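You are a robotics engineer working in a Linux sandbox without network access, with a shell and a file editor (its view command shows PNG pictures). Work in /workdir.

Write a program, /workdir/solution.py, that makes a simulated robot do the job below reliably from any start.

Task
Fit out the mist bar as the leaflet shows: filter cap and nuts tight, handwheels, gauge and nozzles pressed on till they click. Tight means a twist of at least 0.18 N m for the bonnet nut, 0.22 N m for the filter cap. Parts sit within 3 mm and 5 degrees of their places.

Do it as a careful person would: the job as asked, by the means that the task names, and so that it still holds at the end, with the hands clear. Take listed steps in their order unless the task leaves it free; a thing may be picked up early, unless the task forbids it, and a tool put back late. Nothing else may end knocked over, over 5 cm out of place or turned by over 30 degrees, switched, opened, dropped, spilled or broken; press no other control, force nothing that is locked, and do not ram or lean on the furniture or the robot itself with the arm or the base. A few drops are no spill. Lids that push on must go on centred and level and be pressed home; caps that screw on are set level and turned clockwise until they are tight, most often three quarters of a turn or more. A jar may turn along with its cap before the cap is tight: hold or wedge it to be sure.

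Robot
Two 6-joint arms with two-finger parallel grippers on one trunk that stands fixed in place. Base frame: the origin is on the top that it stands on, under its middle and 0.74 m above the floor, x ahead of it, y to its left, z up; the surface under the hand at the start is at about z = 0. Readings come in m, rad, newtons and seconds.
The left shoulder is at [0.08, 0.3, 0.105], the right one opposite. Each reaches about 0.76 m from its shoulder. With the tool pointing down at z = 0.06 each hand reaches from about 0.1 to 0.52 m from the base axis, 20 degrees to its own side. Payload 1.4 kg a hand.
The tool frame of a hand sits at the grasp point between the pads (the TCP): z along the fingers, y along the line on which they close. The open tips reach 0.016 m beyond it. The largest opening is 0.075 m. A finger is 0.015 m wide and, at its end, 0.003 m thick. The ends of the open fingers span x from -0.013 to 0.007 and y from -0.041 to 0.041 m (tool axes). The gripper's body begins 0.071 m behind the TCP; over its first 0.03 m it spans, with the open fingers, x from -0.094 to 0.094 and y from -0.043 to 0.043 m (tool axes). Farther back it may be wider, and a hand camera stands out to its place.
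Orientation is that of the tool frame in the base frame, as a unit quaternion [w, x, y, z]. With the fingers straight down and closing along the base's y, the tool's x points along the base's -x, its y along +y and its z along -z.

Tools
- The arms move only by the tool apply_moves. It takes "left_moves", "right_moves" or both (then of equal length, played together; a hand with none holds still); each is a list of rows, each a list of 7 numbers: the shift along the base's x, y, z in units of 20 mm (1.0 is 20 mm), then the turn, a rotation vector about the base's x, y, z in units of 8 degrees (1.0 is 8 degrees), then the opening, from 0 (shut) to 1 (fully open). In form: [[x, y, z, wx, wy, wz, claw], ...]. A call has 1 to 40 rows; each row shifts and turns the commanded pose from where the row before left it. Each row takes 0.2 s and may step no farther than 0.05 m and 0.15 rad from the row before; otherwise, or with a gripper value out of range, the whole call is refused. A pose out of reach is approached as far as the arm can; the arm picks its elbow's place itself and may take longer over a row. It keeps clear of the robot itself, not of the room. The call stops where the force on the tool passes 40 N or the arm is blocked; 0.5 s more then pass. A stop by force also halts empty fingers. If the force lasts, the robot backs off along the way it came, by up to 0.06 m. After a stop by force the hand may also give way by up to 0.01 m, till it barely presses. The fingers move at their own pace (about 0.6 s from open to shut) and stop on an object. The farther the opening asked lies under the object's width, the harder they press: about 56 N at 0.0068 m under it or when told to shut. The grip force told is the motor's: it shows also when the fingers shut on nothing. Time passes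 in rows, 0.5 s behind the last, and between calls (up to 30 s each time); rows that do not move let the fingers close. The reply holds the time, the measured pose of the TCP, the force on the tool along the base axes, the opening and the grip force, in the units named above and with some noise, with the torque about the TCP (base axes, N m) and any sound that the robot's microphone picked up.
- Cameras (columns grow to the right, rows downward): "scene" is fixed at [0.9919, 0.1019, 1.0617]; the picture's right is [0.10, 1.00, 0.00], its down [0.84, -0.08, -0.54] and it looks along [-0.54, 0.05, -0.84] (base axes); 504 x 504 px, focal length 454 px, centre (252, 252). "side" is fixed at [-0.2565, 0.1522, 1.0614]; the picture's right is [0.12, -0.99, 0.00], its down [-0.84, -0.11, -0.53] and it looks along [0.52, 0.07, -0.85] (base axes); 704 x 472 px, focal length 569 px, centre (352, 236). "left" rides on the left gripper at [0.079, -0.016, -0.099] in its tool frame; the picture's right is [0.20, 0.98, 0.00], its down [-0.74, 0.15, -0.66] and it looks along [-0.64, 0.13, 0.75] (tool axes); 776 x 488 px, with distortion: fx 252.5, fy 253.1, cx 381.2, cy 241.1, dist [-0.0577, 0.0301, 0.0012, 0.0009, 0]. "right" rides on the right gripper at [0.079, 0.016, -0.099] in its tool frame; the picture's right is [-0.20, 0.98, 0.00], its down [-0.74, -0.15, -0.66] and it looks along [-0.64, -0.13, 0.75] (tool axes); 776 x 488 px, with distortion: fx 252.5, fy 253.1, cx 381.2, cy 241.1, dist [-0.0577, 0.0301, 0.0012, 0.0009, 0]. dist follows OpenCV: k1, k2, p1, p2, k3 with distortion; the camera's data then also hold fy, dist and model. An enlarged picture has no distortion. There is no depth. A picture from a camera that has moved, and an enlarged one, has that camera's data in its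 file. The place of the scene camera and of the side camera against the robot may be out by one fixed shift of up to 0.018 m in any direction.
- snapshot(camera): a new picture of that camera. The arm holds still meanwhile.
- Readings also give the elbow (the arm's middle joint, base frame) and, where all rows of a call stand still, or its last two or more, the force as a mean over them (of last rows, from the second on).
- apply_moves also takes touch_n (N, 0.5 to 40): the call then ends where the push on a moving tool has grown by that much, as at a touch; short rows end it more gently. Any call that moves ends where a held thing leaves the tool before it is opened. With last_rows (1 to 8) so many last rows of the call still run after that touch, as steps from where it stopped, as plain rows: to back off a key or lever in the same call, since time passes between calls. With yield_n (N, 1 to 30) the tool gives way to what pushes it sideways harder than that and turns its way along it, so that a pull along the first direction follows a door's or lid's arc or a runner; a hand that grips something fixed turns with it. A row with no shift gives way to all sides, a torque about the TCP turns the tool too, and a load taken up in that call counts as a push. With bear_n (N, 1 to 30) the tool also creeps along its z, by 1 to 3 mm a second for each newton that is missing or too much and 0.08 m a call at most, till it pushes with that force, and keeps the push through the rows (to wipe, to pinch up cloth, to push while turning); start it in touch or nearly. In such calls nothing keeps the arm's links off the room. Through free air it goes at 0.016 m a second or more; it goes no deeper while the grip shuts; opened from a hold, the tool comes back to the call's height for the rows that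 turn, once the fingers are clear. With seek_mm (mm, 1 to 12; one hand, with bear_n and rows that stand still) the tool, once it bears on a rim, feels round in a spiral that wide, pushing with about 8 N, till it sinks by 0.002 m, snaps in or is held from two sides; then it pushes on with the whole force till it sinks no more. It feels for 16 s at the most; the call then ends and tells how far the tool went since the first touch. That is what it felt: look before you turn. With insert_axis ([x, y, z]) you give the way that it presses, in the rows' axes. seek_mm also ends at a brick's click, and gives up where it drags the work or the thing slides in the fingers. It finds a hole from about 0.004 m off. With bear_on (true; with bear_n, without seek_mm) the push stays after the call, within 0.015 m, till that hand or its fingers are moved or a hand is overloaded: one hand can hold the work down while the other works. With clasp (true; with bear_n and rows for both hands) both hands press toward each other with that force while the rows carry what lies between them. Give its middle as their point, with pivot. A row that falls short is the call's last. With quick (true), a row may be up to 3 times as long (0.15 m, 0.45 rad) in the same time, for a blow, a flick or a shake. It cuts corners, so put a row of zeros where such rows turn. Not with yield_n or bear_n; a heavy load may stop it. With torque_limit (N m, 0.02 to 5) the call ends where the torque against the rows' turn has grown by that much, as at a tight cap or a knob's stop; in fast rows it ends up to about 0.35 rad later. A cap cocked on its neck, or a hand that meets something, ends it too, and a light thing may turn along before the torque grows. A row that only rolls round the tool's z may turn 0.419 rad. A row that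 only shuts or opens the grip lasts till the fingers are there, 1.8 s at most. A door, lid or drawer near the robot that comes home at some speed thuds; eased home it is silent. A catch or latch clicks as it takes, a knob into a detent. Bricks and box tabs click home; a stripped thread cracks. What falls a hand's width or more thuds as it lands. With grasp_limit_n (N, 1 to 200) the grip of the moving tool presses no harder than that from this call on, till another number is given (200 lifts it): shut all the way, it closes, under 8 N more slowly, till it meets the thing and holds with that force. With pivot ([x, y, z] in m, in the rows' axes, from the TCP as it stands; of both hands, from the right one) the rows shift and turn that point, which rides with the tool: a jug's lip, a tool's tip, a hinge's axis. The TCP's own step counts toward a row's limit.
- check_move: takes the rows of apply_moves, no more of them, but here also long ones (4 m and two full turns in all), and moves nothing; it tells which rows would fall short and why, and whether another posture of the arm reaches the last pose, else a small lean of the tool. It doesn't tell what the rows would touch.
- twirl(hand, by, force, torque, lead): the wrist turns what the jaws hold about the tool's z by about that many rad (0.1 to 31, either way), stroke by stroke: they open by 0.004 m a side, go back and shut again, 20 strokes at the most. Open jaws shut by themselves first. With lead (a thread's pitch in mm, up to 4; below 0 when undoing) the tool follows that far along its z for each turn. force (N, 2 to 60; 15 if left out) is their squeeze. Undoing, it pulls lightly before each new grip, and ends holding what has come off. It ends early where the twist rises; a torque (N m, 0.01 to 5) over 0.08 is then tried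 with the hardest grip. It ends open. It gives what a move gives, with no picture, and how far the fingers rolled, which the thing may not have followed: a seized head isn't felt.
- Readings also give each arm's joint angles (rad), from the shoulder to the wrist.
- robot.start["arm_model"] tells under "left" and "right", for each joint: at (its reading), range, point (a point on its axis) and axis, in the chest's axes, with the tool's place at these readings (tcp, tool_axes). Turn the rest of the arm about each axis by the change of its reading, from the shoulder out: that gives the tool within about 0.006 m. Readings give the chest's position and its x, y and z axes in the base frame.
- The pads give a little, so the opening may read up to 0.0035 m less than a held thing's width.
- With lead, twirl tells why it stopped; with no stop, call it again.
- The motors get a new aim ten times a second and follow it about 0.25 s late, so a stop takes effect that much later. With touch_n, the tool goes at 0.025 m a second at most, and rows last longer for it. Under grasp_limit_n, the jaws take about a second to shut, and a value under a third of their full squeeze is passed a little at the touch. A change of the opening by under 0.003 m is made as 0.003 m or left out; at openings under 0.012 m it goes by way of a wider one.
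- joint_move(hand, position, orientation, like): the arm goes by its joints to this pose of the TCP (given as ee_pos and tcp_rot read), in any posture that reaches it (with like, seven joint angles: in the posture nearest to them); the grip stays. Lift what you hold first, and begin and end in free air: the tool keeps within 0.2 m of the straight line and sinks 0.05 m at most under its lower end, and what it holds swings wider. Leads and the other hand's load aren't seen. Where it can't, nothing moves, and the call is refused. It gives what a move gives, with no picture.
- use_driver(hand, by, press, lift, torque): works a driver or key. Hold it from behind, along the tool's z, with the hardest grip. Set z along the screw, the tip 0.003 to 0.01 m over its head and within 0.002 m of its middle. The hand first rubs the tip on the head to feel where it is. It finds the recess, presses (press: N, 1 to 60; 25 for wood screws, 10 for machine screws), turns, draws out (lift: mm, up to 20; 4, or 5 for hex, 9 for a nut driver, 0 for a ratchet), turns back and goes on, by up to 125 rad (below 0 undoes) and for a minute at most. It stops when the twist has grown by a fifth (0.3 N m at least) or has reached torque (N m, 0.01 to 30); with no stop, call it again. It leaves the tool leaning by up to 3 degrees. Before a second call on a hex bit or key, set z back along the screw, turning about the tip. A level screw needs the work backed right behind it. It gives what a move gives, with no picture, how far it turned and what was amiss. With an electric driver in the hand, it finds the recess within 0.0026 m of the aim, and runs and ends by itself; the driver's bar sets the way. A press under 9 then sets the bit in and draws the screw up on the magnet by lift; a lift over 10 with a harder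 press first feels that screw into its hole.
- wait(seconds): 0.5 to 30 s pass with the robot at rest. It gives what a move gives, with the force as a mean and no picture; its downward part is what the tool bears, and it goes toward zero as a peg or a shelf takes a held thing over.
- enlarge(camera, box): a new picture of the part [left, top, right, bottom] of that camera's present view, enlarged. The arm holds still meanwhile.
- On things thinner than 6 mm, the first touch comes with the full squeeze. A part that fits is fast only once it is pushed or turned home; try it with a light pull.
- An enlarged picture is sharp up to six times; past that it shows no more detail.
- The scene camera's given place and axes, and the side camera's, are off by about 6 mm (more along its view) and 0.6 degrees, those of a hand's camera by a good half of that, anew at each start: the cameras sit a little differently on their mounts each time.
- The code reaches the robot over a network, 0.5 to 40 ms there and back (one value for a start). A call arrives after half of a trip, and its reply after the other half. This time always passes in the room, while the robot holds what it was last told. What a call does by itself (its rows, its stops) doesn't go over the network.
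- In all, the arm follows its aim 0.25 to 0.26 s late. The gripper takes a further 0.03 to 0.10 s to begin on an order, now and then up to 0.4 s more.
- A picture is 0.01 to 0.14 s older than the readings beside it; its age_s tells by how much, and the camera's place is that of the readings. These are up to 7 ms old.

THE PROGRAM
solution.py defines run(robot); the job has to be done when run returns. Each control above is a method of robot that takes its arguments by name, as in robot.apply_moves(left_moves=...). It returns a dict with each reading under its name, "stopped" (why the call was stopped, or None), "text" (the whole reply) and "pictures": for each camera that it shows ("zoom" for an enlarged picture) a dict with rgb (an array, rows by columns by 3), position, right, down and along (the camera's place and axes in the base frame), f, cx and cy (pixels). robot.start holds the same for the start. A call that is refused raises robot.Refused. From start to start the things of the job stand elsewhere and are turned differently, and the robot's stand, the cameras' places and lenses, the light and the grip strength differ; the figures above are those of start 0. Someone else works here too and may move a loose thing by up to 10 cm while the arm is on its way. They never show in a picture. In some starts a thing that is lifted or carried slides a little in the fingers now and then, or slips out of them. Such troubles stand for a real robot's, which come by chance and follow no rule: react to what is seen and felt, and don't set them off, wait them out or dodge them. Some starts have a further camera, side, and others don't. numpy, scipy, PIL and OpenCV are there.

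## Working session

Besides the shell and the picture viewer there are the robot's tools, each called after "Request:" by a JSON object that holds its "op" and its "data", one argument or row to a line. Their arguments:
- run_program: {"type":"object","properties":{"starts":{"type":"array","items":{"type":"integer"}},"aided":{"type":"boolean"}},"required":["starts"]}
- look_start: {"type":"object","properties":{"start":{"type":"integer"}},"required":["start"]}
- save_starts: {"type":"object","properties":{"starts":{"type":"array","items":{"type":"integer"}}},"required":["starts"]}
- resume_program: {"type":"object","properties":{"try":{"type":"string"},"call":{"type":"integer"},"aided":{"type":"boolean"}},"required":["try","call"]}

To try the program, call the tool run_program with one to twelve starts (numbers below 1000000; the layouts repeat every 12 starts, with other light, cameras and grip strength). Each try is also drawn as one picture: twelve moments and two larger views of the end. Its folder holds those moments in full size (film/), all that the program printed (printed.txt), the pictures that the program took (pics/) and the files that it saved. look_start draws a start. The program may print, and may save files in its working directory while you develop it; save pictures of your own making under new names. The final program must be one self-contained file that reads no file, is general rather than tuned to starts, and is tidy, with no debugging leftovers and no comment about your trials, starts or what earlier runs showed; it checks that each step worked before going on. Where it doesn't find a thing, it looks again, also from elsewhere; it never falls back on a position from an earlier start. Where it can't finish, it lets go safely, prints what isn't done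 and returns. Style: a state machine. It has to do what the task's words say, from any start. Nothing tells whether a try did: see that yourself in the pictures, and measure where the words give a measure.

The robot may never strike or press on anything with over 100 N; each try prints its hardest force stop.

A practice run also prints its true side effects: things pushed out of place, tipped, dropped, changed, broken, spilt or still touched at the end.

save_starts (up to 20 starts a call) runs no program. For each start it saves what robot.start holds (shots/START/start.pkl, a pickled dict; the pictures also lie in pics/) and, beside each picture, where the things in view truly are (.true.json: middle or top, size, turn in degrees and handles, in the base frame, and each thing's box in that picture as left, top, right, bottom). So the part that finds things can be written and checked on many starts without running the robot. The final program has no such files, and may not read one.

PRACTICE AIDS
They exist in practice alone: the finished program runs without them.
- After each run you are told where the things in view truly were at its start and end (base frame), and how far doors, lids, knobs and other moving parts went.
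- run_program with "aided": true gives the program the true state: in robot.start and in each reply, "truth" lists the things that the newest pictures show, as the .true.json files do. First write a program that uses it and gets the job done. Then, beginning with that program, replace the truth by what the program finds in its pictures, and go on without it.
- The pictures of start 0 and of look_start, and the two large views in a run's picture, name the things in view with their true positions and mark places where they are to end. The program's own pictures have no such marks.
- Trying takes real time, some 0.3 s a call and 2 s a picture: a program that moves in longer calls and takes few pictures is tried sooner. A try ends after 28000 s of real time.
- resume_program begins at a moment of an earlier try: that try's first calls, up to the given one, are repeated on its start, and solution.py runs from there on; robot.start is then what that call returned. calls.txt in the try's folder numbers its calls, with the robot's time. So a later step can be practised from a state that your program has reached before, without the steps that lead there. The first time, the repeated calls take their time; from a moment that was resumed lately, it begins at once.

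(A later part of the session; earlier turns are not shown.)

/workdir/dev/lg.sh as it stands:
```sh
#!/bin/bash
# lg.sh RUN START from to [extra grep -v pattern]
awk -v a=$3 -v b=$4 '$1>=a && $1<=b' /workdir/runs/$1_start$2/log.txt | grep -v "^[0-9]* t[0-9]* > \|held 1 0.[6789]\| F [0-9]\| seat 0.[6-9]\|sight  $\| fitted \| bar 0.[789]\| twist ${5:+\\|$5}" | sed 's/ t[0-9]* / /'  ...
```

```bash
cd /workdir && cat src/l_job.py | tail -n +331
```

```text
    def set_aside(self):
        """Chooses a place on the table for a held part that can't go to its goal."""
        scene, move = self.scene, self.move
        arm, thing = move.arm, move.thing
        note('SET ASIDE')  #D
        as_held = frame((arm.pose @ thing.in_tool)[:3, :3])
        as_held[2, 3] = MM - carry(as_held, thing.kind.skin.points)[:, 2].min()
        thing.pose = arm.pose @ thing.in_tool
        for rests in (thing.kind.rests, [as_held]) * self.may("set aside", 3, move):
            stations = [Station(Room(scene, arm), thing.kind, pose, 0.01) for pose, _ in free_places(scene, thing, rests, self.chance, 30)]
            if any(np.isfinite(station.best[0]) for station in stations):
                move.put = min(stations, key=lambda station: station.best[0])
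                move.seat, move.grasp, thing.planned = None, 0, thing.in_tool
                self.tries[move, "rethink"] = 2
                return self.bring
        return self.leave

    def leave(self):
        """Lowers a part for which there is no good place down to whatever is under it, and lets it go."""
        arm, thing = self.move.arm, self.move.thing
        note('LEAVE')  #D
        room, path = Room(self.scene, arm), arm.line_to(shifted(arm.pose, -arm.pose[2, 3] * UP))
        free = np.minimum(np.minimum(*room.clear(path, room.tool_balls())), arm.inside(path)) > 0
        arm.follow((np.r_[[arm.joints], path[np.cumprod(free) > 0]], SLOW), free=False)
        thing.pose, self.slip = arm.pose @ thing.in_tool, np.eye(4)
        on_neck = thing.kind is RING and self.move.seat and norm(self.foot()[:2]) < 0.02
        self.let_go()
        return self.inspect_ring if on_neck else self.loosen

    def put_down(self):
        """Sets the part on the table."""
        scene, move = self.scene, self.move
        arm, thing = move.arm, move.thing
        self.sight()
        if not self.holds():
            return self.lost
        if self.slid():
            return self.rethink
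        arm.go(self.tool_for(2 * MM + arm.doubt_in_height(self.tool_for(0))), 0.006, rest=3)
        arm.dip(thing.in_tool[:3, 3], (arm.pose @ thing.in_tool - self.goal())[2, 3] + 9 * MM)
        note('put down', (arm.pose @ thing.in_tool - self.goal())[:3, 3] * 1e3)  #D
        thing.pose = shifted(levelled(move.put.pose), (arm.pose @ thing.in_tool - self.goal())[:3, 3] * [1, 1, 0])
        thing.blur, thing.level = 3 * MM, thing.middle[2]
        scene.loose.append(thing)
        self.let_go()
        if scene.find_again(scene.look(arm, thing.middle, 0.075), thing):
            return self.choose
        scene.astray.add(thing.kind)
        return self.look_back

    def let_go(self):
        arm = self.move.arm
        arm.follow(free=False, rest=0)
        arm.grip(max(self.move.put.opening, 0.011))
        arm.held = None
        arm.go(shifted(arm.pose, self.move.put.rise * UP), 0.012, free=False)

    # ------------------------------------------------------------ fitting

    def align(self):
        """Brings the part's foot over the mouth of its seat."""
        move = self.move
        arm, seat, mouth = move.arm, move.seat, move.seat.entry - move.seat.home
        for _ in range(6):
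            seen = self.sight(seat)
            if not self.holds():
                return self.lost
            if self.slid():
                return self.rethink
            if not seen and not self.may("part unseen", 2, move):
                return self.baulk
            foot = self.foot()
            off, lean, height = norm(foot[:2]), norm(foot[3:]), foot[2] - mouth
            if seen and off < 3.5 * MM and lean < 2 * DEG and 2 * MM < height < 9 * MM:
                break
            level = mouth + 5 * MM if off < 3.5 * MM or seat.over == seat.entry else max(foot[2], mouth + 5 * MM)
            arm.go(arm.unswung(self.tool_for(level), move.thing.in_tool[:3, 3]), 0.008, rest=3)
        else:
            if not self.may("out of line", 1, move) or off > 6 * MM:
                return self.baulk
        if not self.placed and self.may("seat unseen", 4):
            return self.baulk
        return self.lay_ring if seat.kind is RING else self.enter

    def enter(self):
        """Aims the foot finely and lowers it into the mouth."""
        move = self.move
        arm, seat, foot = move.arm, move.seat, move.thing.in_tool[:3, 3]
        mouth, misses = seat.entry - seat.home, self.tries[move, "miss"]
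        aside = 1.5 * MM * (misses > 1) * rot_z(2.4 * misses)[0]
        arm.nudge(foot, carry(self.goal(), (mouth - MM) * UP + aside), 0.5 * MM)
        note('nudged', self.foot() * 1e3)  #D
        arm.dip(foot, self.foot()[2] - mouth + 5.5 * MM)
        note('dipped', self.foot() * 1e3, 'depth', (mouth - self.foot()[2]) * 1e3)  #D
        if self.foot()[2] > mouth - 2.6 * MM:
            arm.go(shifted(arm.pose, -2.5 * MM * UP), 0.004, free=False, push=pushing(carry(arm.pose, foot), 4))
            note('pushed', self.foot() * 1e3, 'depth', (mouth - self.foot()[2]) * 1e3)  #D
        return self.push_home if self.foot()[2] < mouth - 2.6 * MM and norm(self.foot()[:2]) < 5 * MM else self.back_off

    def back_off(self):
        """Lifts a part that has missed the mouth. As its foot stood on the rim, what it seemed to be higher or lower
        than that tells by how much the camera misjudges its distance."""
        move = self.move
        arm, seat, mouth = move.arm, move.seat, move.seat.entry - move.seat.home
        if self.sight(seat) and abs(self.foot()[2] - mouth) < 4.5 * MM:
            line = unit(carry(arm.pose, move.thing.in_tool[:3, 3]) - (arm.pose @ arm.camera_in_tool())[:3, 3])
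            move.parallax += line * (self.foot()[2] - mouth + 0.5 * MM) / min(line[2], -0.6)
            note('parallax', move.parallax * 1e3, self.foot() * 1e3)  #D
        arm.go(shifted(arm.pose, (mouth + 7 * MM - self.foot()[2]) * UP), 0.006, free=False)
        return self.align if self.may("miss", 4, move) else self.baulk

    def lay_ring(self):
        """Hooks the ring's far side over the neck, draws it up against that and lets it slide down."""
        move = self.move
        arm, seat = move.arm, move.seat
        mouth, centre = seat.entry - seat.home, move.thing.in_tool[:3, 3]
        far = unit((carry(arm.pose, centre) - carry(arm.pose, CORNER)) * [1, 1, 0])
        level = self.tool_for(mouth + 9 * MM)
        pivot = carry(level, CORNER)
        arm.go(frame(rot_vec(np.cross(UP, far) * 7 * DEG), pivot + far * MM) @ shifted(level, -pivot), 0.008, rest=3)
        arm.nudge(centre, carry(self.goal(), mouth * UP) + far * MM, 0.4 * MM)
        note('ring over', self.foot() * 1e3, 'far', far @ self.goal()[:3, :3], truth_of(self))  #D
        arm.dip(CORNER, carry(arm.pose, CORNER)[2] - self.goal()[2, 3] - mouth + MM)
        note('ring down', self.foot() * 1e3, 'tip', (carry(arm.pose, CORNER)[2] - self.goal()[2, 3] - mouth) * 1e3)  #D
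        arm.nudge(centre, carry(self.goal(), self.foot()[2] * UP) - 1.5 * MM * far, 0.4 * MM)
        self.sight(seat)  #D
        self.let_go()
        return self.inspect_ring

    def inspect_ring(self):
        """Looks whether the ring has slid down the neck."""
        self.move.thing.pose = self.scene.bar @ self.move.seat.pose
        seen, part = self.see_let_go()
        if not seen or norm(part[:2, 3]) > 4 * MM:
            return self.loosen
        if part[2, 3] < 7 * MM and norm(part[:2, 2]) < 9 * DEG:
            return self.accept
        return self.press_ring if norm(part[:2, 2]) > 4 * DEG and self.may("press", 3, self.move) else self.loosen

    def press_ring(self):
        """With a fingertip, presses the side of a cocked ring that has stayed on the rim down past it."""
        scene, move = self.scene, self.move
        arm, ring, station = move.arm, move.thing, seat_station(Room(scene, move.arm), move.seat)
        high = unit(-ring.pose[:3, 2] * [1, 1, 0])
        along = ((station.tools @ np.r_[CORNER, 1])[..., :3] - station.pose[:3, 3]) @ high / RING_MIDDLE
        costs = station.costs + 40 * np.abs(1 - along)
        tool = shifted(station.tools[np.unravel_index(np.argmin(costs), costs.shape)], MM * high)
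        arm.grip(0, grasp_limit_n=10)
        if not np.isfinite(costs).any() or not self.hover(arm, shifted(self.slip @ tool, 0.025 * UP)):
            return self.loosen
        self.see_let_go()
        arm.go(shifted(self.slip @ tool, 9 * MM * UP), 0.008, rest=3)
        goal = carry(self.slip @ tool, CORNER) - 0.01 * UP
        arm.nudge(CORNER, goal + 0.01 * UP, 0.5 * MM)
        arm.dip(CORNER, carry(arm.pose, CORNER)[2] - goal[2])
        note('ring pressed', (carry(arm.pose, CORNER) - goal) * 1e3)  #D
        if carry(arm.pose, CORNER)[2] > goal[2] + 3 * MM:
            arm.go(shifted(arm.pose, -4 * MM * UP), 0.004, free=False, push=pushing(goal, 4))
            note('ring pressed', (carry(arm.pose, CORNER) - goal) * 1e3)  #D
            arm.follow(free=False, rest=0)
        arm.go(shifted(self.slip @ tool, 0.03 * UP), 0.012, free=False)
        return self.inspect_ring

    def push_home(self):
        """Takes the part down its seat, and pushes harder while it sticks."""
        arm, seat, force = self.move.arm, self.move.seat, 0
        self.slip = shifted(self.slip, self.goal()[:3, :2] @ self.foot()[:2])
        arm.heard = ""
        for _ in range(30):
            height = self.foot()[2]
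            step = 3 * MM if force else np.clip(height - 2 * MM, 4 * MM, 0.012)
            played = arm.go(self.tool_for(height - step), 0.005, free=False, push=pushing(self.goal()[:3, 3], force))
            note('F', force, self.foot() * 1e3, arm.exerted()[:3], arm.heard)  #D
            force += 4 * (height - self.foot()[2] < 0.4 * step)
            astray = not played or self.foot()[2] < -0.01 or norm(self.foot()[:2]) > 7 * MM
            if "snap" in arm.heard or astray or force > FIRMEST[seat.fixing]:
                break
        self.felt = "snap" in arm.heard or seat.fixing != "press" and not astray and self.foot()[2] < (2 if seat.fixing == "lay" else 10) * MM
        if not self.felt:
            arm.follow(free=False)
            if self.sight(seat) and (norm(self.foot()[:2]) > 4 * MM or self.foot()[2] > seat.entry - seat.home - 2 * MM):
                return self.back_off
        return self.start_thread if seat.fixing == "screw" else self.release

    def start_thread(self):
        """Finds how far the hand can turn about the seat's axis."""
        self.level, self.turned, self.twists = self.foot()[2], 0.0, []
        room, axis = Room(self.scene, self.move.arm), frame(None, self.goal()[:3, 3])
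        tools = axis @ frames(turns(2, np.outer([-1, 1], SPINS[1:23])), np.zeros(3)) @ inverse(axis) @ self.tool_for(0)
        self.ahead, behind = SPINS[np.cumprod(tool_costs(room, tools, self.move.put.opening, self.level) < 9, 1).sum(1)]
        self.sweep = max(self.ahead + behind, 20 * DEG)
        note('thread', self.level * 1e3, 'ahead', self.ahead / DEG, 'sweep', self.sweep / DEG)  #D
        return self.screw

    def turn(self, angle, pace, **options):
        """Turns the tool clockwise about the seat's axis, at the height that the thread gives. Returns how far it went."""
        arm, axis, before = self.move.arm, frame(None, self.goal()[:3, 3]), self.move.arm.pose
        tool = self.tool_for(max(self.level - PITCH * self.turned / (2 * math.pi), 0))
        angles = np.linspace(0, -angle, 2 + int(abs(angle) / (2 * DEG)))
        arm.follow((solve_joints(arm.side, axis @ frames(turns(2, angles), np.zeros(3)) @ inverse(axis) @ tool)[0], pace), **options)
        went = angle - wrap(angle + step_between(before, arm.pose)[5])
        self.ahead -= went
        return went

    def twist(self, angle):
        """Turns the gripped part, and returns by how much the twist then exceeds that of the free thread."""
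        arm = self.move.arm
        went = self.turn(angle, 0.04, free=False, push=pushing(self.goal()[:3, 3], 3))
        self.turned += went
        self.twists.append(arm.wrench[5])
        note('twist', angle / DEG, 'went', went / DEG, 'sum', self.turned / DEG, self.foot() * 1e3, 'read', arm.wrench[5], arm.heard, truth_of(self))  #D
        return arm.wrench[5] - (np.median(self.twists[:-1]) if len(self.twists) > 3 else 0.05)

    def wind_back(self, angle):
        """Takes a new grip on the part, further back."""
        arm = self.move.arm
        arm.follow(free=False, rest=0)
        arm.grip(self.move.put.opening)
        self.turn(-min(angle, max(self.sweep - self.ahead, 0)), FAST)
        arm.grip(0, grasp_limit_n=55)

    def screw(self):
        """One short stroke, clockwise."""
        if self.ahead < 15 * DEG:
            self.wind_back(self.sweep)
        if not self.holds() or self.turned > 12 * math.pi or not self.may("stroke", 400):
            self.felt = False
            return self.release
        return self.tighten if self.twist(min(self.ahead, STROKE / 2 if self.turned > FREE_TURN else STROKE)) > 0.2 else self.screw

    def tighten(self):
        """Turns on with a fresh grip, in small steps, till the part is surely tight."""
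        self.wind_back(max(45 * DEG - self.ahead, 0))
        self.felt = self.holds() and any(self.twist(step * DEG) > TIGHT for step in (8, 9, 11, 14))
        return self.release if self.felt else self.screw

    def release(self):
        move = self.move
        move.thing.pose = shifted(self.scene.bar @ move.seat.pose, max(self.foot()[2], 0) * UP * (not self.felt))
        self.let_go()
        return self.inspect

    def see_let_go(self):
        """Measures the part that has been let go on its seat. Tells whether it is there, and its pose against its home."""
        scene, seat, thing = self.scene, self.move.seat, self.move.thing
        view = scene.look(self.move.arm, carry(self.goal(), [(0, 0, thing.kind.height), (0, 0, 0.02 - seat.home)]), 0.03, slip=self.slip)
        scene.loose.append(thing)
        if scene.see_seat(view, seat):
            self.slip = view.slip
        scene.loose.remove(thing)
        seen = scene.see_fitted(view, thing)
        part = inverse(scene.bar @ seat.pose) @ thing.pose
        note('INSPECT', thing.kind.name, 'felt', self.felt, 'seen', seen, part[:3, 3] * 1e3, part[:2, 2] / DEG, truth_of(self))  #D
        return seen, part

    def inspect(self):
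        """Looks whether the part sits at its home."""
        seat, (seen, part) = self.move.seat, self.see_let_go()
        in_line = norm(part[:2, 3]) < 4 * MM and norm(part[:2, 2]) < 9 * DEG
        self.felt |= seat.fixing == "lay" and seen and part[2, 3] < 1.5 * MM
        high = part[2, 3] > (8 if seat.kind is SCREEN else 3) * MM
        doubted = seen and (high or not in_line) and seat.fixing != "press" and self.may("doubt", 2)
        return self.accept if self.felt and not doubted else self.retake if in_line else self.loosen

    def accept(self):
        seat, thing = self.move.seat, self.move.thing
        note('FITTED', thing.kind.name)  #D
        thing.pose = seat.pose
        self.scene.fitted.append(thing)
        self.todo[0].remove(seat)
        return self.choose

    def retake(self):
        """Takes hold again of a part that stands on its seat but isn't home."""
        move = self.move
        arm, thing = move.arm, move.thing
        if not self.may("retake", 4):
            self.scene.loose.append(thing)
            return self.give_up
        thing.in_tool = thing.planned
        arm.go(self.tool_for(max(thing.pose[2, 3] - move.seat.home, 0)), 0.008, rest=3)
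        arm.grip(0, grasp_limit_n=SQUEEZE.get(thing.kind, 55))
        arm.held = thing
        return self.push_home if self.holds() else self.lost

    def loosen(self):
        """Counts a part that has missed its seat among the loose things again."""
        scene, thing = self.scene, self.move.thing
        note('LOOSEN')  #D
        thing.level = thing.middle[2]
        scene.loose.append(thing)
        scene.astray.add(thing.kind)
        return self.choose if scene.find_again(scene.look(self.move.arm, thing.middle, 0.075, slip=self.slip), thing) else self.look_back


def run(robot):
    Job(robot).run()
```

```bash
cd /workdir && cat src/e_kin.py src/j_grasp.py
```

```text
# ---------------------------------------------------------------- the arm's build

SIDES = {"left": 1.0, "right": -1.0}
LINKS = np.array([[0.06, 0.3, 0.105], [0.02, 0, 0], [0, 0, 0.264], [-0.06, 0, 0.245], [0, 0, 0.0741], [0, 0, 0]])
AXES = (2, 1, 1, 1, 0, 2)
TCP = np.array([0.044, 0, 0.1661])
MASSES = (None, (1.47, (0, 0, 0.13)), (0.98, (-0.05, 0, 0.12)), (0.47, (0, 0, 0.05)), (0.4, (0, 0, 0)), (0.8, (0.009, 0, 0.066)))
LOWEST = np.array([-2.55, -1.5, 0.42, -1.49, -1.49, -2.0])
HIGHEST = np.array([2.55, 2.0, 3.0, 1.49, 1.49, 2.0])


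def turns(axis, angles):
    """Rotations about one of the three axes, for an array of angles."""
    angles = np.asarray(angles, float)
    rot = np.zeros(angles.shape + (3, 3))
    i, j = (axis + 1) % 3, (axis + 2) % 3
    rot[..., axis, axis] = 1
    rot[..., i, i] = rot[..., j, j] = np.cos(angles)
    rot[..., j, i] = np.sin(angles)
    rot[..., i, j] = -rot[..., j, i]
    return rot


def frames(rots, ats):
    poses = np.zeros(np.broadcast_shapes(np.shape(rots)[:-2], np.shape(ats)[:-1]) + (4, 4))
    poses[..., :3, :3], poses[..., :3, 3], poses[..., 3, 3] = rots, ats, 1
    return poses


def shoulder(side):
    return LINKS[0] * [1, SIDES[side], 1]


def link_poses(side, joints):
    """The poses of the six links and of the tool, for one set of joint angles or many."""
    poses = [frames(turns(2, joints[..., 0]), shoulder(side))]
    for i in range(1, 6):
        poses.append(poses[-1] @ frames(turns(AXES[i], joints[..., i]), LINKS[i]))
    return poses + [poses[-1] @ frame(None, TCP)]


def tool_pose(side, joints):
    return link_poses(side, joints)[-1]


def jacobian(side, joints):
    poses = link_poses(side, joints)
    axes = np.array([pose[:3, axis] for pose, axis in zip(poses, AXES)])
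    return np.c_[np.cross(axes, [poses[-1][:3, 3] - pose[:3, 3] for pose in poses[:6]]), axes].T


def torques_for(side, joints, push):
    """The joint torques that make a push: a force, and its moment about the base's origin."""
    return np.stack([((push[3:] - np.cross(pose[..., :3, 3], push[:3])) * pose[..., :3, axis]).sum(-1)
                     for pose, axis in zip(link_poses(side, joints), AXES)], -1)


def gravity(side, joints):
    """The torque that the arm's own weight puts on each joint."""
    poses, torques, weight, moment = link_poses(side, joints), np.zeros(6), 0.0, np.zeros(3)
    for i in range(5, 0, -1):
        weight, moment = weight + 9.81 * MASSES[i][0], moment + 9.81 * MASSES[i][0] * carry(poses[i], MASSES[i][1])
        torques[i] = np.cross(UP, moment - weight * poses[i][:3, 3]) @ poses[i][:3, AXES[i]]
    return torques


def solve_joints(side, poses):
    """The joint angles for tool poses, and how far beyond the stretched arm those lie."""
    rot = poses[..., :3, :3]
    wrist = poses[..., :3, 3] - rot @ TCP - shoulder(side)
    swing = np.arctan2(wrist[..., 1], wrist[..., 0])
    rest = turns(2, -swing) @ rot
    pitch = np.arctan2(rest[..., 0, 2], rest[..., 2, 2]) % (2 * math.pi)
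    out = np.hypot(wrist[..., 0], wrist[..., 1]) - LINKS[1, 0] - LINKS[4, 2] * np.sin(pitch)
    up = wrist[..., 2] - LINKS[4, 2] * np.cos(pitch)
    upper, fore = LINKS[2, 2], norm(LINKS[3])
    cosine = (out * out + up * up - upper ** 2 - fore ** 2) / (2 * upper * fore)
    bend = np.arccos(np.clip(cosine, -1, 1))
    lift = np.arctan2(out, up) - np.arctan2(fore * np.sin(bend), upper + fore * np.cos(bend))
    elbow = bend + math.atan2(-LINKS[3, 0], LINKS[3, 2])
    joints = np.stack([swing, lift, elbow, pitch - lift - elbow, np.arcsin(np.clip(-rest[..., 1, 2], -1, 1)),
                       np.arctan2(rest[..., 1, 0], rest[..., 1, 1])], -1)
    return joints, np.maximum(np.abs(cosine) - 1, 0)


# ---------------------------------------------------------------- grasps

PAD = np.array([(6.5, 15.5), (-6.5, 15.5), (-29.6, -12.6), (6.5, -12.6)]) * MM
CORNER, TIP = np.array([6.5, 0, 15.5]) * MM, np.array([0, 0, 15.5]) * MM
SPINS = np.arange(36) * 10 * DEG
RISE, DEEPEST = 0.035, 0.0125
RING_WALL, RING_MIDDLE, RING_OPENING = 4.6 * MM, 25.4 * MM, 8 * MM


class Grasps:
    """Ways to hold a kind: its pose in the tool, the width and the point at which it is pinched, the tool's tilt against
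    its axis, and a cost. Each is made from a tilt, a height on the part, a depth in the fingers and a spin."""

    def __init__(self, kind, ways=None):
        found = self.by_wall() if kind is RING else self.by_side(kind, self.usual(kind) if ways is None else ways)
        self.in_tool, self.width, self.pinch, self.ways, self.cost = map(np.array, zip(*found))
        self.tilt = self.ways[:, 0]

    @staticmethod
    def by_wall():
        """The ring keeps round when its wall is pinched between the corners of the pads."""
        for tilt, side in itertools.product(np.r_[0:30:10, 30:76:3] * DEG, (1, -1)):
            rot = rot_y(math.pi + tilt)
            centre = CORNER + [0, side * RING_MIDDLE, 0] - rot @ [max(0.012 * (tilt - 45 * DEG), -6.5 * MM), 0, 0.5 * MM]
            yield frame(rot, centre), RING_WALL, (0, -side * RING_MIDDLE, 3 * MM), (tilt, 0, 0, 0), min((tilt / DEG - 45) ** 2 / 100, 6)

    @staticmethod
    def usual(kind):
        heights = np.concatenate([np.linspace(low + 2 * MM, high, 3 + int((high - low) / 0.012)) for _, low, high in kind.holds])
        return np.array(list(itertools.product(np.arange(-180, 180, 7.5) * DEG, heights, (0.008, 0.011, DEEPEST), [0])))

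    @staticmethod
    def by_side(kind, ways):
        """Grasps across a round stretch; they cost more as the touch gets shorter and nearer to the fingertips."""
        own, edges = obstacles_of(Body(kind.solids, np.eye(4))), np.roll(PAD, -1, 0) - PAD
        for radius, low, high in kind.holds:
            wider = [drum for drum in own if drum.half[0] > radius + 1.5 * MM]
            lines = np.array([[(x, 0, z) for z in np.arange(low + 0.25 * MM, high, 0.5 * MM)] for x in (-2 * MM, 0, 2 * MM)])
            hand = hand_balls("left", 2 * radius)
            for way in ways[(ways[:, 1] > low) & (ways[:, 1] <= high) & (ways[:, 2] <= DEEPEST)]:
                tilt, height, depth, _ = way
                in_tool = frame(rot_y(math.pi + tilt), (0, 0, depth)) @ frame(None, (0, 0, -height))
                x, _, z = carry(in_tool, lines).T[..., None]
                touch = ((z - PAD[:, 1]) * edges[:, 0] > (x - PAD[:, 0]) * edges[:, 1]).all(-1).sum(0).min() * 0.5 * MM
                balls = placed(inverse(in_tool), hand)
                if touch >= min(7 * MM, 0.7 * (high - low)) and clearance(balls, wider) > 2 * MM < clearance(balls[2 * len(FINGER_BALLS):], own):
                    cost = 3 * (1 - min(touch / min(0.018, high - low), 1)) + np.interp(depth, (0.008, 0.011, DEEPEST), (0, 0.4, 1.9))
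                    yield in_tool, 2 * radius, height * UP, way, cost

    def only(self, in_tool):
        """The one grasp that the hand has on a part."""
        twin = copy.copy(self)
        twin.in_tool, twin.pinch, twin.ways = in_tool[None], np.zeros((1, 3)), np.zeros((1, 4))
        twin.tilt = np.arccos(-in_tool[2:3, 2].clip(-1, 1))
        return twin

    def tools(self, skew):
        """The tool's pose against the part for each grasp and spin. With a skew the fingers come at a slant, and
        turn the part into line as they close."""
        pinch = frames(np.eye(3), self.pinch)
        slants = frames(turns(0, np.where(self.pinch[:, 1] > 0, -skew, skew)), np.zeros(3))
        return frames(turns(2, SPINS + self.ways[:, 3:]), np.zeros(3)) @ (pinch @ slants @ np.linalg.inv(self.in_tool @ pinch))[:, None]


grasps_of = functools.cache(Grasps)


def shortfall(value, least, enough, slack=0.0):
    """A cost of 0 for a value that is enough, rising to 1 at the least, and endless more than some slack beyond that."""
    share = np.maximum(enough - value, 0) / (enough - least)
    return np.where(share > 1 + slack, np.inf, share ** 2)


def levelled(pose):
    """The same pose of a turned part, spun so that its y is level."""
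    across = np.cross(UP, pose[:3, 2]) if abs(pose[2, 2]) < 0.95 else np.cross(pose[:3, 2], [1, 0, 0])
    return frame(np.c_[np.cross(unit(across), pose[:3, 2]), unit(across), pose[:3, 2]], pose[:3, 3])


def tool_costs(room, tools, opening, rise, wanted=True, touching=False, closing=0.0, taking=False):
    """What it costs to bring the hand straight down to each of some poses: endless where it can't be done.
    Where the fingertips are meant to touch, only the rest of the hand has to be clear. A fingertip may stand
    on the table if it lifts off as the fingers close by so much. To take a part, the hand may lean on its way."""
    costs, hand = np.full(tools.shape[:-2], np.inf), hand_balls(room.side, opening)
    short = functools.partial(shortfall, slack=room.slack)
    index = np.nonzero((tools[..., 2, 2] < -0.1) & wanted)
    low, inside = room.arm.solve(tools[index])
    high, above = room.arm.solve(room.arm.raised(tools[index], rise) if taking else frame(None, rise * UP) @ tools[index])
    cost = 3 * short(np.minimum(inside, above + 0.01), 0.03, 0.15)
    for tool, weight in room.arm.failures:
        cost += weight * np.exp(-np.linalg.norm((tools[index] - tool)[:, :3] * [1, 1, 1, 15], axis=(1, 2)) ** 2 / 0.3)
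    live = np.flatnonzero(np.isfinite(cost))
    tips = hand[:, 2] > -0.008
    heights = tools[index][live, 2, :3] @ hand[:, :3].T + tools[index][live, 2, 3:] - hand[:, 3]
    lowest = heights[:, tips].min(1) + touching
    cost[live] += 3 * (lowest < 0) + 1.5 * short(lowest + np.abs(tools[index][live, 2, 1]) * np.broadcast_to(closing, costs.shape)[index][live] / 2, 0, 3 * MM)
    cost[live] += 2 * short(heights[:, ~tips].min(1), 2.5 * MM, 8 * MM)
    for joints in (low, high):
        live = np.flatnonzero(np.isfinite(cost))
        if len(live) and not touching:
            cost[live] += 4 * short(clearance(placed(tool_pose(room.side, joints[live]), hand[tips]), room.things, 6 * MM), 0.5 * MM, 6 * MM)
        live = np.flatnonzero(np.isfinite(cost))
        if len(live):
            cost[live] += 4 * short(clearance(arm_balls(room.side, joints[live], hand[~tips]), room.things, 0.012), 2.5 * MM, 0.012)
    live = np.flatnonzero(np.isfinite(cost))
    if len(live):
        cost[live] += 4 * short(room.from_robot(low[live], hand), -3 * MM, 0.015)
    costs[index] = cost
    return costs


class Station:
    """A pose of a part at which an arm takes it or lets it go, and the cost of each grasp and spin there."""

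    def __init__(self, room, kind, pose, spare, rise=RISE, wanted=None, skew=0.0, grasps=None, taking=False):
        self.arm, self.grasps, self.pose, self.skew = room.arm, grasps or grasps_of(kind), levelled(pose), skew
        if room.arm.held:
            self.grasps = self.grasps.only(room.arm.held.in_tool)
        self.opening, self.rise = ring_opening(skew) if kind is RING else min(2 * kind.radius + spare, OPEN), rise
        self.tools, self.taking = self.pose @ self.grasps.tools(skew), taking
        self.closing = (self.opening - self.grasps.width[:len(self.tools), None]) * (abs(pose[2, 2]) < 0.7 and not room.arm.held)
        self.costs = self.costs_at(room, kind, self.pose, self.tools, self.closing, True if wanted is None else wanted[:, None])
        self.costs += 6 * self.tools[..., 2, 1] ** 2

    def costs_at(self, room, kind, pose, tools, closing, wanted=True):
        if self.skew and kind is not RING:
            room = copy.copy(room)
            room.things = room.things + obstacles_of(Body(kind.solids, pose))
        return tool_costs(room, tools, self.opening, self.rise, wanted, kind is RING, closing, self.taking)

    @property
    def best(self):
        return self.costs.min(1)

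    @property
    def least(self):
        return (self.best + self.grasps.cost).min()

    def tool(self, grasp):
        return self.tools[grasp, np.argmin(self.costs[grasp])]

    def allows(self, scene, thing, tool, grasp):
        """Tells whether the hand still has room, or nearly, to come down to a pose by a thing."""
        tools = frames(np.eye(3), np.outer([0, 1, 2], MM * UP)) @ tool
        return np.isfinite(self.costs_at(Room(scene, self.arm, [thing], 0.55), thing.kind, thing.pose, tools, self.closing[grasp, 0])).any()


def ring_opening(skew):
    """The opening round the ring's wall. At a slant it is such that the lower finger stands on the rack."""
    return 2 * (0.011 - 2.5 * MM * math.cos(skew)) / math.sin(skew) - 6 * MM if skew else RING_OPENING


def hidden(room, tools, point, radius):
    """How much (0 to 1) other things hide a point from the hand's camera; those within a radius of it don't count."""
    way = (tools @ room.arm.camera_in_tool())[..., :3, 3] - point
    shares = np.minimum(np.arange(radius, 0.14, 0.008) / np.linalg.norm(way[..., :2], axis=-1)[..., None], 1)
    points = point + way[..., None, :] * shares[..., None]
    return np.clip(0.5 - clearance(np.concatenate([points, np.zeros(points.shape[:-1] + (1,))], -1), room.things, 6 * MM) / 0.012, 0, 1)


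def sight_costs(room, tools, seat):
    """What it costs that the hand's camera sees the post of a seat from low down, past the held part or past other things."""
    post = carry(room.scene.bar @ seat.pose, (min(seat.entry, 0.06) - 5 * MM - seat.home) * UP)
    way = (tools @ room.arm.camera_in_tool())[..., :3, 3] - post
    slope = np.interp(np.arctan2(way[..., 2], np.linalg.norm(way[..., :2], axis=-1)) / DEG, (20, 45, 66, 78), (4, 0, 0, 8))
    return 4 * hidden(room, tools, post, 0.036) + slope * (seat.kind is not RING)


def seat_station(room, seat, wanted=None):
    """The station at a seat. There the tool should stand steeply, see well, and for a thread have room to turn clockwise."""
    lowest = seat.entry + 2 * MM if seat.kind is RING else seat.home
    pose = shifted(room.scene.bar @ seat.pose, (lowest - seat.home) * UP)
    station = Station(room, seat.kind, pose, 0.012 if seat.fixing == "screw" else 0.008, seat.over - lowest + 0.012, wanted)
    station.costs += 2.5 * station.grasps.tilt[:, None] ** 2
    if seat.fixing == "screw":
        ahead = np.cumprod([np.roll(station.costs < 9, step, 1) for step in range(13)], 0)
        station.costs = station.costs + 5 * shortfall((ahead.sum(0) - 1) * SPINS[1], 25 * DEG, 120 * DEG)
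    live = np.isfinite(station.costs)
    if live.any() and seat.fixing == "press":
        joints = room.arm.solve(station.tools[live])[0]
        strained = joints + torques_for(room.side, joints, pushing(pose[:3, 3], 24)) / STIFFNESS
        station.costs[live] += 30 * np.maximum(0.03 - room.arm.inside(strained), 0)
        station.costs += 24 * np.maximum(np.abs(station.grasps.tilt[:, None]) - 45 * DEG, 0)
    if live.any():
        station.costs[live] += sight_costs(room, frame(None, (seat.entry + 5 * MM - lowest) * UP) @ station.tools[live], seat)
    return station


class Move:
    """A part, and the grasp with which one arm takes it from one station to another (a seat, or a place on the table)."""

    def __init__(self, thing, pick, put, seat=None):
        self.thing, self.arm, self.pick, self.put, self.seat = thing, pick.arm, pick, put, seat
        costs = pick.best + put.best + pick.grasps.cost
        self.grasp, self.parallax = np.argmin(costs), np.zeros(3)
        self.cost = costs[self.grasp] + 3 * (thing.sightings == 0)


def pick_option(room, thing, slant=None, grasps=None):
    """A station at which a part lies: the usual one, or one where the fingers open less widely or come at a slant."""
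    kind, skew = thing.kind, slant or 0.0
    spare = 0.013 if slant is None else 0.01 + 0.04 * abs(skew) if skew else 0.006
    station = Station(room, kind, thing.pose, spare, skew=skew, grasps=grasps, taking=True)
    station.costs += 0 if slant is None else 3 + abs(skew) / ((24 if thing.lying else 12) * DEG) if skew else 2
    live = np.isfinite(station.costs)
    if live.any():
        station.costs[live] += 5 * hidden(room, room.arm.raised(station.tools[live], RISE), thing.middle, 0.02)
    return station


def refined(room, thing, station):
    """A station that is bred from another, which may be short of room, by varying its best grasp ever more finely."""
    chance, loose = np.random.default_rng(0), Room(room.scene, room.arm, [thing], 2.0)
    for spread in np.geomspace(1.5, 0.2, 16):
        way = station.grasps.ways[np.argmin(station.best + station.grasps.cost)]
        ways = np.r_[[way], way + spread * chance.normal(0, [5 * DEG, 3 * MM, 1.5 * MM, 4 * DEG], (50, 4))]
        slant = np.clip(station.skew + spread * chance.normal(0, 5 * DEG), -60 * DEG, 60 * DEG) if station.skew else 0.0
        station = min(station, pick_option(loose, thing, slant, Grasps(thing.kind, ways)), key=lambda option: option.least)
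    return pick_option(Room(room.scene, room.arm, [thing], 0.4), thing, station.skew, station.grasps)


def pick_station(scene, arm, thing):
    """The station at which a part is taken best. The harder it is to get at, the more ways are tried."""
    room, kind = Room(scene, arm, [thing]), thing.kind
    options = [pick_option(room, thing)]
    if (options[0].best < 1).mean() < 0.2 and kind is not RING:
        options.append(pick_option(room, thing, 0.0))
    best = min(options, key=lambda station: -np.exp(-station.best / 2).sum())
    if best.least < 7 or norm(thing.middle - shoulder(arm.side)) > 0.82:
        return best
    if kind is RING:
        return min(best, pick_option(room, thing, 45 * DEG), key=lambda station: station.least)
    loose, slants = Room(scene, arm, [thing], 2.0), np.arange(12, 61 if kind.height > 3 * kind.radius else 25, 12) * DEG
    for group in ([0.0], slants, -slants):
        start = min((pick_option(loose, thing, slant) for slant in group), key=lambda station: station.least)
        if start.least < 2 * best.least:
            best = min(best, refined(room, thing, start), key=lambda station: station.least)
    return best


def free_places(scene, thing, rests, chance, count):
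    """Poses in which a part could be laid on a clear, well seen bit of the table, the handiest first."""
    cells = carry(scene.bar, CELLS[scene.unseen < 0.3]) * [1, 1, 0]
    room = Room(scene, scene.arms[0], [thing])
    taken = room.things + room.robot + room.foot + [obstacles_of(Body(EASEL, leaflet.pose), 0.03)[0] for leaflet in scene.all_of(LEAFLET)]
    space = clearance(np.c_[cells + [0, 0, 0.015], np.zeros(len(cells))][:, None], taken, 0.1) - thing.kind.reach
    out = np.array([np.linalg.norm(cells[:, :2] - shoulder(side)[:2], axis=1) for side in SIDES])
    handy = (space > 0.02) & (np.abs(out - 0.39).min(0) < 0.13) & (out.min(0) > 0.2) & (cells[:, 0] > 0.12)
    costs = 3 * shortfall(space, 0, 0.06) + 3 * np.linalg.norm(cells - thing.middle, axis=1) + chance.uniform(0, 1.5, len(cells))
    for index in itertools.islice(itertools.cycle(np.flatnonzero(handy)[np.argsort(costs[handy])][:count]), count):
        rest = rests[chance.integers(len(rests))]
        yield frame(rot_z(chance.uniform(-math.pi, math.pi)), cells[index]) @ frame(None, -carry(rest, thing.kind.middle) * [1, 1, 0]) @ rest, costs[index] / 2


def handy_rests(thing):
    """The ways in which a part is laid down on its way: upright, or on its side if it is long or has to be turned over."""
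    kind = thing.kind
    return [rest for rest in kind.rests if rest[2, 2] > 0.9 or rest[2, 2] > -0.5 and (thing.pose[2, 2] < -0.5 or kind.height > 5 * kind.radius)]


def picks_of(scene, things):
    """The things and the stations at which they can be taken, the easiest first."""
    picks = [(thing, pick_station(scene, arm, thing)) for thing in things for arm in scene.arms]
    return sorted(((thing, pick) for thing, pick in picks if np.isfinite(pick.best).any()), key=lambda pair: pair[1].least)


def relays(scene, thing, pick, puts, chance, later):
    """Moves to places on the table, each with the cost of going on from there, in a later scene, to one of some stations."""
    for pose, cost in free_places(scene, thing, handy_rests(thing), chance, 48):
        move = Move(thing, pick, Station(Room(scene, pick.arm, [thing]), thing.kind, pose, 0.012, wanted=np.isfinite(pick.best), grasps=pick.grasps))
        if np.isfinite(move.cost):
            laid = Thing(thing.kind, pose, 1)
            onward = [Move(laid, Station(Room(later, put.arm, [thing]), thing.kind, pose, 0.013, wanted=np.isfinite(put.best)), put) for put in puts]
            move.cost += cost + 3 + min([next_move.cost for next_move in onward] + [30])
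            yield move


def cheapest(moves, enough=11):
    """The first of some moves that is cheap enough, or else the cheapest that can be made."""
    best = None
    for move in moves:
        best = move if move.cost < (best.cost if best else np.inf) else best
        if move.cost < enough:
            break
    return best


def plan_move(scene, seat, chance):
    """The best move that brings a part to a seat, or to a place from which that can be done."""
    on_it = [thing for thing in scene.all_of(seat.kind) if norm((thing.middle - (scene.bar @ seat.pose)[:3, 3])[:2]) < 0.03]
    puts = [seat_station(Room(scene, arm, on_it), seat) for arm in scene.arms]
    puts = [put for put in puts if np.isfinite(put.best).any()]
    picks = picks_of(scene, on_it or scene.all_of(seat.kind)) if puts else []
    direct = [Move(thing, pick, put, seat) for thing, pick in picks for put in puts if put.arm is pick.arm and put.grasps is pick.grasps]
    return cheapest(itertools.chain(sorted(direct, key=lambda move: move.cost),
                                    *(relays(scene, thing, pick, puts, chance, scene) for thing, pick in picks[:2])))


def effort(scene, thing):
    """What the easiest grasp on a thing costs."""
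    return min((pick.least for _, pick in picks_of(scene, [thing])), default=np.inf)


def plan_rescue(scene, thing, chance):
    """A move that takes a part out from where the parts on the bar would later hem it in, or None if there is no need."""
    step = next(index for index, seats in enumerate(STEPS) if any(seat.kind is thing.kind for seat in seats))
    later, own = copy.copy(scene), [seat for seat in STEPS[step] if seat.kind is thing.kind]
    later.fitted = [Thing(seat.kind, seat.pose) for seats in STEPS[:step + 1] for seat in seats if seat is not own[0]]
    later.loose = [other for other in scene.loose if other.kind in FIXTURES]
    then = effort(later, thing)
    if then < 6 or then <= effort(scene, thing) + 1.2:
        return None
    puts = [seat_station(Room(later, arm), own[0]) for arm in scene.arms]
    return cheapest(move for _, pick in picks_of(scene, [thing]) for move in relays(scene, thing, pick, puts, chance, later))
```

```bash
cd /workdir && cat solution.py dev/batch_stub.py dev/resume.py dev/drive.py dev/t105.py; dev/lg.sh 042 29 480 560 | head -70
```

```text
import sys; sys.path.insert(0,'/workdir/dev')
from resume import *
def play(v,name):
    def f(job):
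        job.scene.calibration.state[[19,36]]=v; return name
    return f
def run(robot): go(robot,[('041_start29/c0483_choose.pkl', play(.0006,'choose'), fitted(CARTRIDGE,4,330))])
import sys; sys.path.insert(0,'/workdir/dev')
from drive import *
def run(robot): drive(robot,stop=lambda job,name: DBG.spy.t>4000)
"""go(robot,[(checkpoint, first state or None, stop)...]): picks the checkpoint whose readings match robot.start"""
from drive import *
def go(robot,cases):
    def gap(c):
        job=ckpt.load('/workdir/runs/'+c[0],None)[0]
        return min(norm(np.subtract(a.reply[a.side+'_ee_pos'],robot.start[a.side+'_ee_pos'])) if a.side+'_ee_pos' in robot.start else 9 for a in job.scene.arms) if 0 else sum(norm(np.subtract(a.reply[a.side+'_ee_pos'],robot.start[a.side+'_ee_pos'])) for a in job.scene.arms if a.side+'_ee_pos' in robot.start)
    path,first,stop=min(cases,key=gap) if 'left_ee_pos' in robot.start else cases[0]
    print(path); drive(robot,resume='/workdir/runs/'+path,setup=first if callable(first) else lambda job:first,stop=stop)
def fitted(kind,n=1,limit=400):
    t=[]
    def stop(job,name):
        if DBG.spy.t: t.append(DBG.spy.t)
        return sum(x.kind is kind for x in job.scene.fitted)>=n or t and t[-1]-t[0]>limit
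    return stop
"""Practice driver: checkpoints and logs around the state machine."""
import lib,ckpt,time,traceback,os,glob
from lib import *
from spy import Spy,keep_view
def drive(robot,resume=None,stop=None,setup=None,views=False):
    R=Spy(robot); DBG.spy=R; DBG.log=open('log.txt','w'); t0=time.time(); store=[]; crashes=0
    if resume:
        job,name,R.n=ckpt.load(resume,R)
        for a in job.scene.arms:
            if a.side+'_ee_pos' in robot.start: a.take(robot.start)
    else: job,name=Job(R),'look_round'
    if views:
        look=lib.Scene.look
        def look2(s,arm,points=None,*a,**k):
            v=look(s,arm,points,*a,**k); keep_view(v,'full' if points is None else 'zoom',store,s); store[-1]['n']=R.n; return v
        lib.Scene.look=look2
    if setup: name=setup(job) or name
    state=getattr(job,name)
    try:
        while state:
            name=state.__name__; ckpt.save((job,name,R.n),f'c{R.n:04d}_{name}.pkl'); note('>',name)
            if stop and stop(job,name): break
            try: state=state()
            except robot.Refused as e:
                note('REFUSED',str(e)[:300],traceback.format_exc()[-700:]); state=job.choose if job.may('refusal',4) else None
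            except (KeyError,AttributeError,TypeError,ValueError,IndexError,NameError,AssertionError,ZeroDivisionError,np.linalg.LinAlgError):
                note('CRASH',traceback.format_exc()); print('CRASH',traceback.format_exc()[-300:]); crashes+=1
                state=job.choose if crashes<4 else None
    except Exception:
        note(traceback.format_exc()); print(traceback.format_exc()[-600:])
    finally:
        note('real',round(time.time()-t0),'robot',round(R.spent),'cpu',round(time.process_time()))
        pickle.dump(dict(views=store,log=R.log,start=robot.start,state=job.scene.calibration.state),open('log.pkl','wb'))
"""t105.py RUN from to: aims (from the rows) against readings"""
from pv import *
run,a,b=sys.argv[1],int(sys.argv[2]),int(sys.argv[3]); D=pickle.load(open(f'/workdir/runs/{run}/log.pkl','rb'))
job=job_at(run,a,after=False); arm=job.move.arm; pose=tool_pose(arm.side,arm.aim); n0=max(int(re.search(r'c(\d+)_',f).group(1)) for f in glob.glob(f'/workdir/runs/{run}/c*.pkl') if int(re.search(r'c(\d+)_',f).group(1))<=a)
for e in D['log']:
    if not n0<e['n']<=b: continue
    k=e['args']
    if e['name']=='joint_move' and k['hand']==arm.side: pose=frame(Rotation.from_quat(np.roll(k['orientation'],-1)).as_matrix(),k['position']); print(e['n'],'joint_move')
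    if arm.side+'_moves' in k and e['name']=='apply_moves':
        qs=[]
        for r in k[arm.side+'_moves']: pose=stepped(pose,np.array(r[:6])*np.repeat([.02,8*DEG],3)); qs.append(solve_joints(arm.side,pose)[0])
        arm.take(e['r']); q=qs[-1]; t=[l for l in e['r']['text'].splitlines() if 'reach' in l or 'short' in l]
        print(e['n'],len(qs),'aim',(q[1:4]*1e3).round(),'min q3 %.0f'%(1e3*min(x[2] for x in qs)),'read',(arm.read[1:4]*1e3).round(),'aim-read',((q-arm.read)*1e3).round()[1:4],'felt',(-jacobian(arm.side,arm.read).T@arm.wrench/STIFFNESS*1e3).round()[1:4],'z %.1f'%(e['r'][arm.side+'_ee_pos'][2]*1e3),t)
483 MOVE cartridge [826.1 -271.4 29.1] right tilt 79 h [0. 0. 55.6] skew 44.3 cost 31.2 table [495.4 -596.4 7.9]
487 again cartridge 1.45 0.739 0.757 [-0.7 2.7 -1.2]
487 seen [-0.6 2.9 -0.1] slip [-0. -0. -1.1] arm off [-0.2 -1.9 8.4 -5.8 -23.5 2.1]
488 near [-0.4 -0.7 10.3] for 15.3
491    dip 10.3 left 2.37 gave 3.96 calls 3 lead 0.551
492 down [1. -0.8 10. ] [-0.1 -1.1 0. ]
494 wrist [-0.8 -1.3 11.6] [0. 1.2 -0.3]
494 MISSED
497 again cartridge 1.45 0.758 0.551 [-0.1 -0.4 -1.9]
497 again cartridge 1.35 0.758 0.551 [-0.1 -0.4 -1.9]
497 again cartridge 1.25 0.757 0.551 [-0.1 -0.4 -1.8]
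497 MOVE cartridge [825.3 -269. 29. ] right tilt -27.8 h [0. 0. 54.2] skew -60 cost 29.4 table [525.9 -489.3 0. ]
501 again cartridge 1.45 0.961 0.746 [1.4 -0.6 -0.8]
501 seen [1. -1.2 -0.1] slip [0. 0. -0.8] arm off [-1.9 0.3 -7.5 -4.6 20.1 -1.7]
502 near [1.5 0. 13.1] for 15.3
503    dip 13.1 left -9.2 gave -24.3 calls 1 lead 0.939
504 down [-0.1 0.3 -8.3] [0. -0.1 -0. ]
509 wrist [1.8 0.5 -5.4] [-0.1 -1.4 -0.4]
510 gap 0 width 11.8 force 39.6 [-0.1 -0. -0. -0. 0.2 -0. ]
510 MISSED
513 again cartridge 1.45 0 -0.448 [0. 0. 0.]
513 again cartridge 1.35 0 0.187 [12. 16.5 0. ]
513 again cartridge 1.25 0 0.0416 [9.5 12.4 -0.3]
513 again cartridge 1.25 0 0.185 [10.4 14.6 -0.6]
513 again cartridge 1.25 0 0.11 [9.8 13.3 4.5]
513 again cartridge 1.25 0 0.0927 [14.8 18.3 -1. ]
513 again cartridge 1.25 0 0.107 [12.5 17.4 0.6]
513 again cartridge 1.25 0 -0.0269 [12.5 12.7 1.6]
513 again cartridge 0 0 0.138 [10.8 15.2 0. ]
513 NOT THERE
519 no move for cartridge [array([ 845.3212, -239.3308,   11.6351])]
522 no move for cartridge [array([ 845.3212, -239.3308,   11.6351])]
525 no move for cartridge [array([ 845.3212, -239.3308,   11.6351])]
528 no move for cartridge [array([ 845.3212, -239.3308,   11.6351])]
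530 no move for cartridge [array([ 845.3212, -239.3308,   11.6351])]
534 no move for cartridge [array([ 845.3212, -239.3308,   11.6351])]
538 no move for cartridge [array([ 845.3212, -239.3308,   11.6351])]
541 no move for cartridge [array([ 845.3212, -239.3308,   11.6351])]
545 no move for cartridge [array([ 845.3212, -239.3308,   11.6351])]
551 no move for cartridge [array([ 845.3212, -239.3308,   11.6351])]
553 no move for cartridge [array([ 845.3212, -239.3308,   11.6351])]
556 no move for cartridge [array([ 845.3212, -239.3308,   11.6351])]
```

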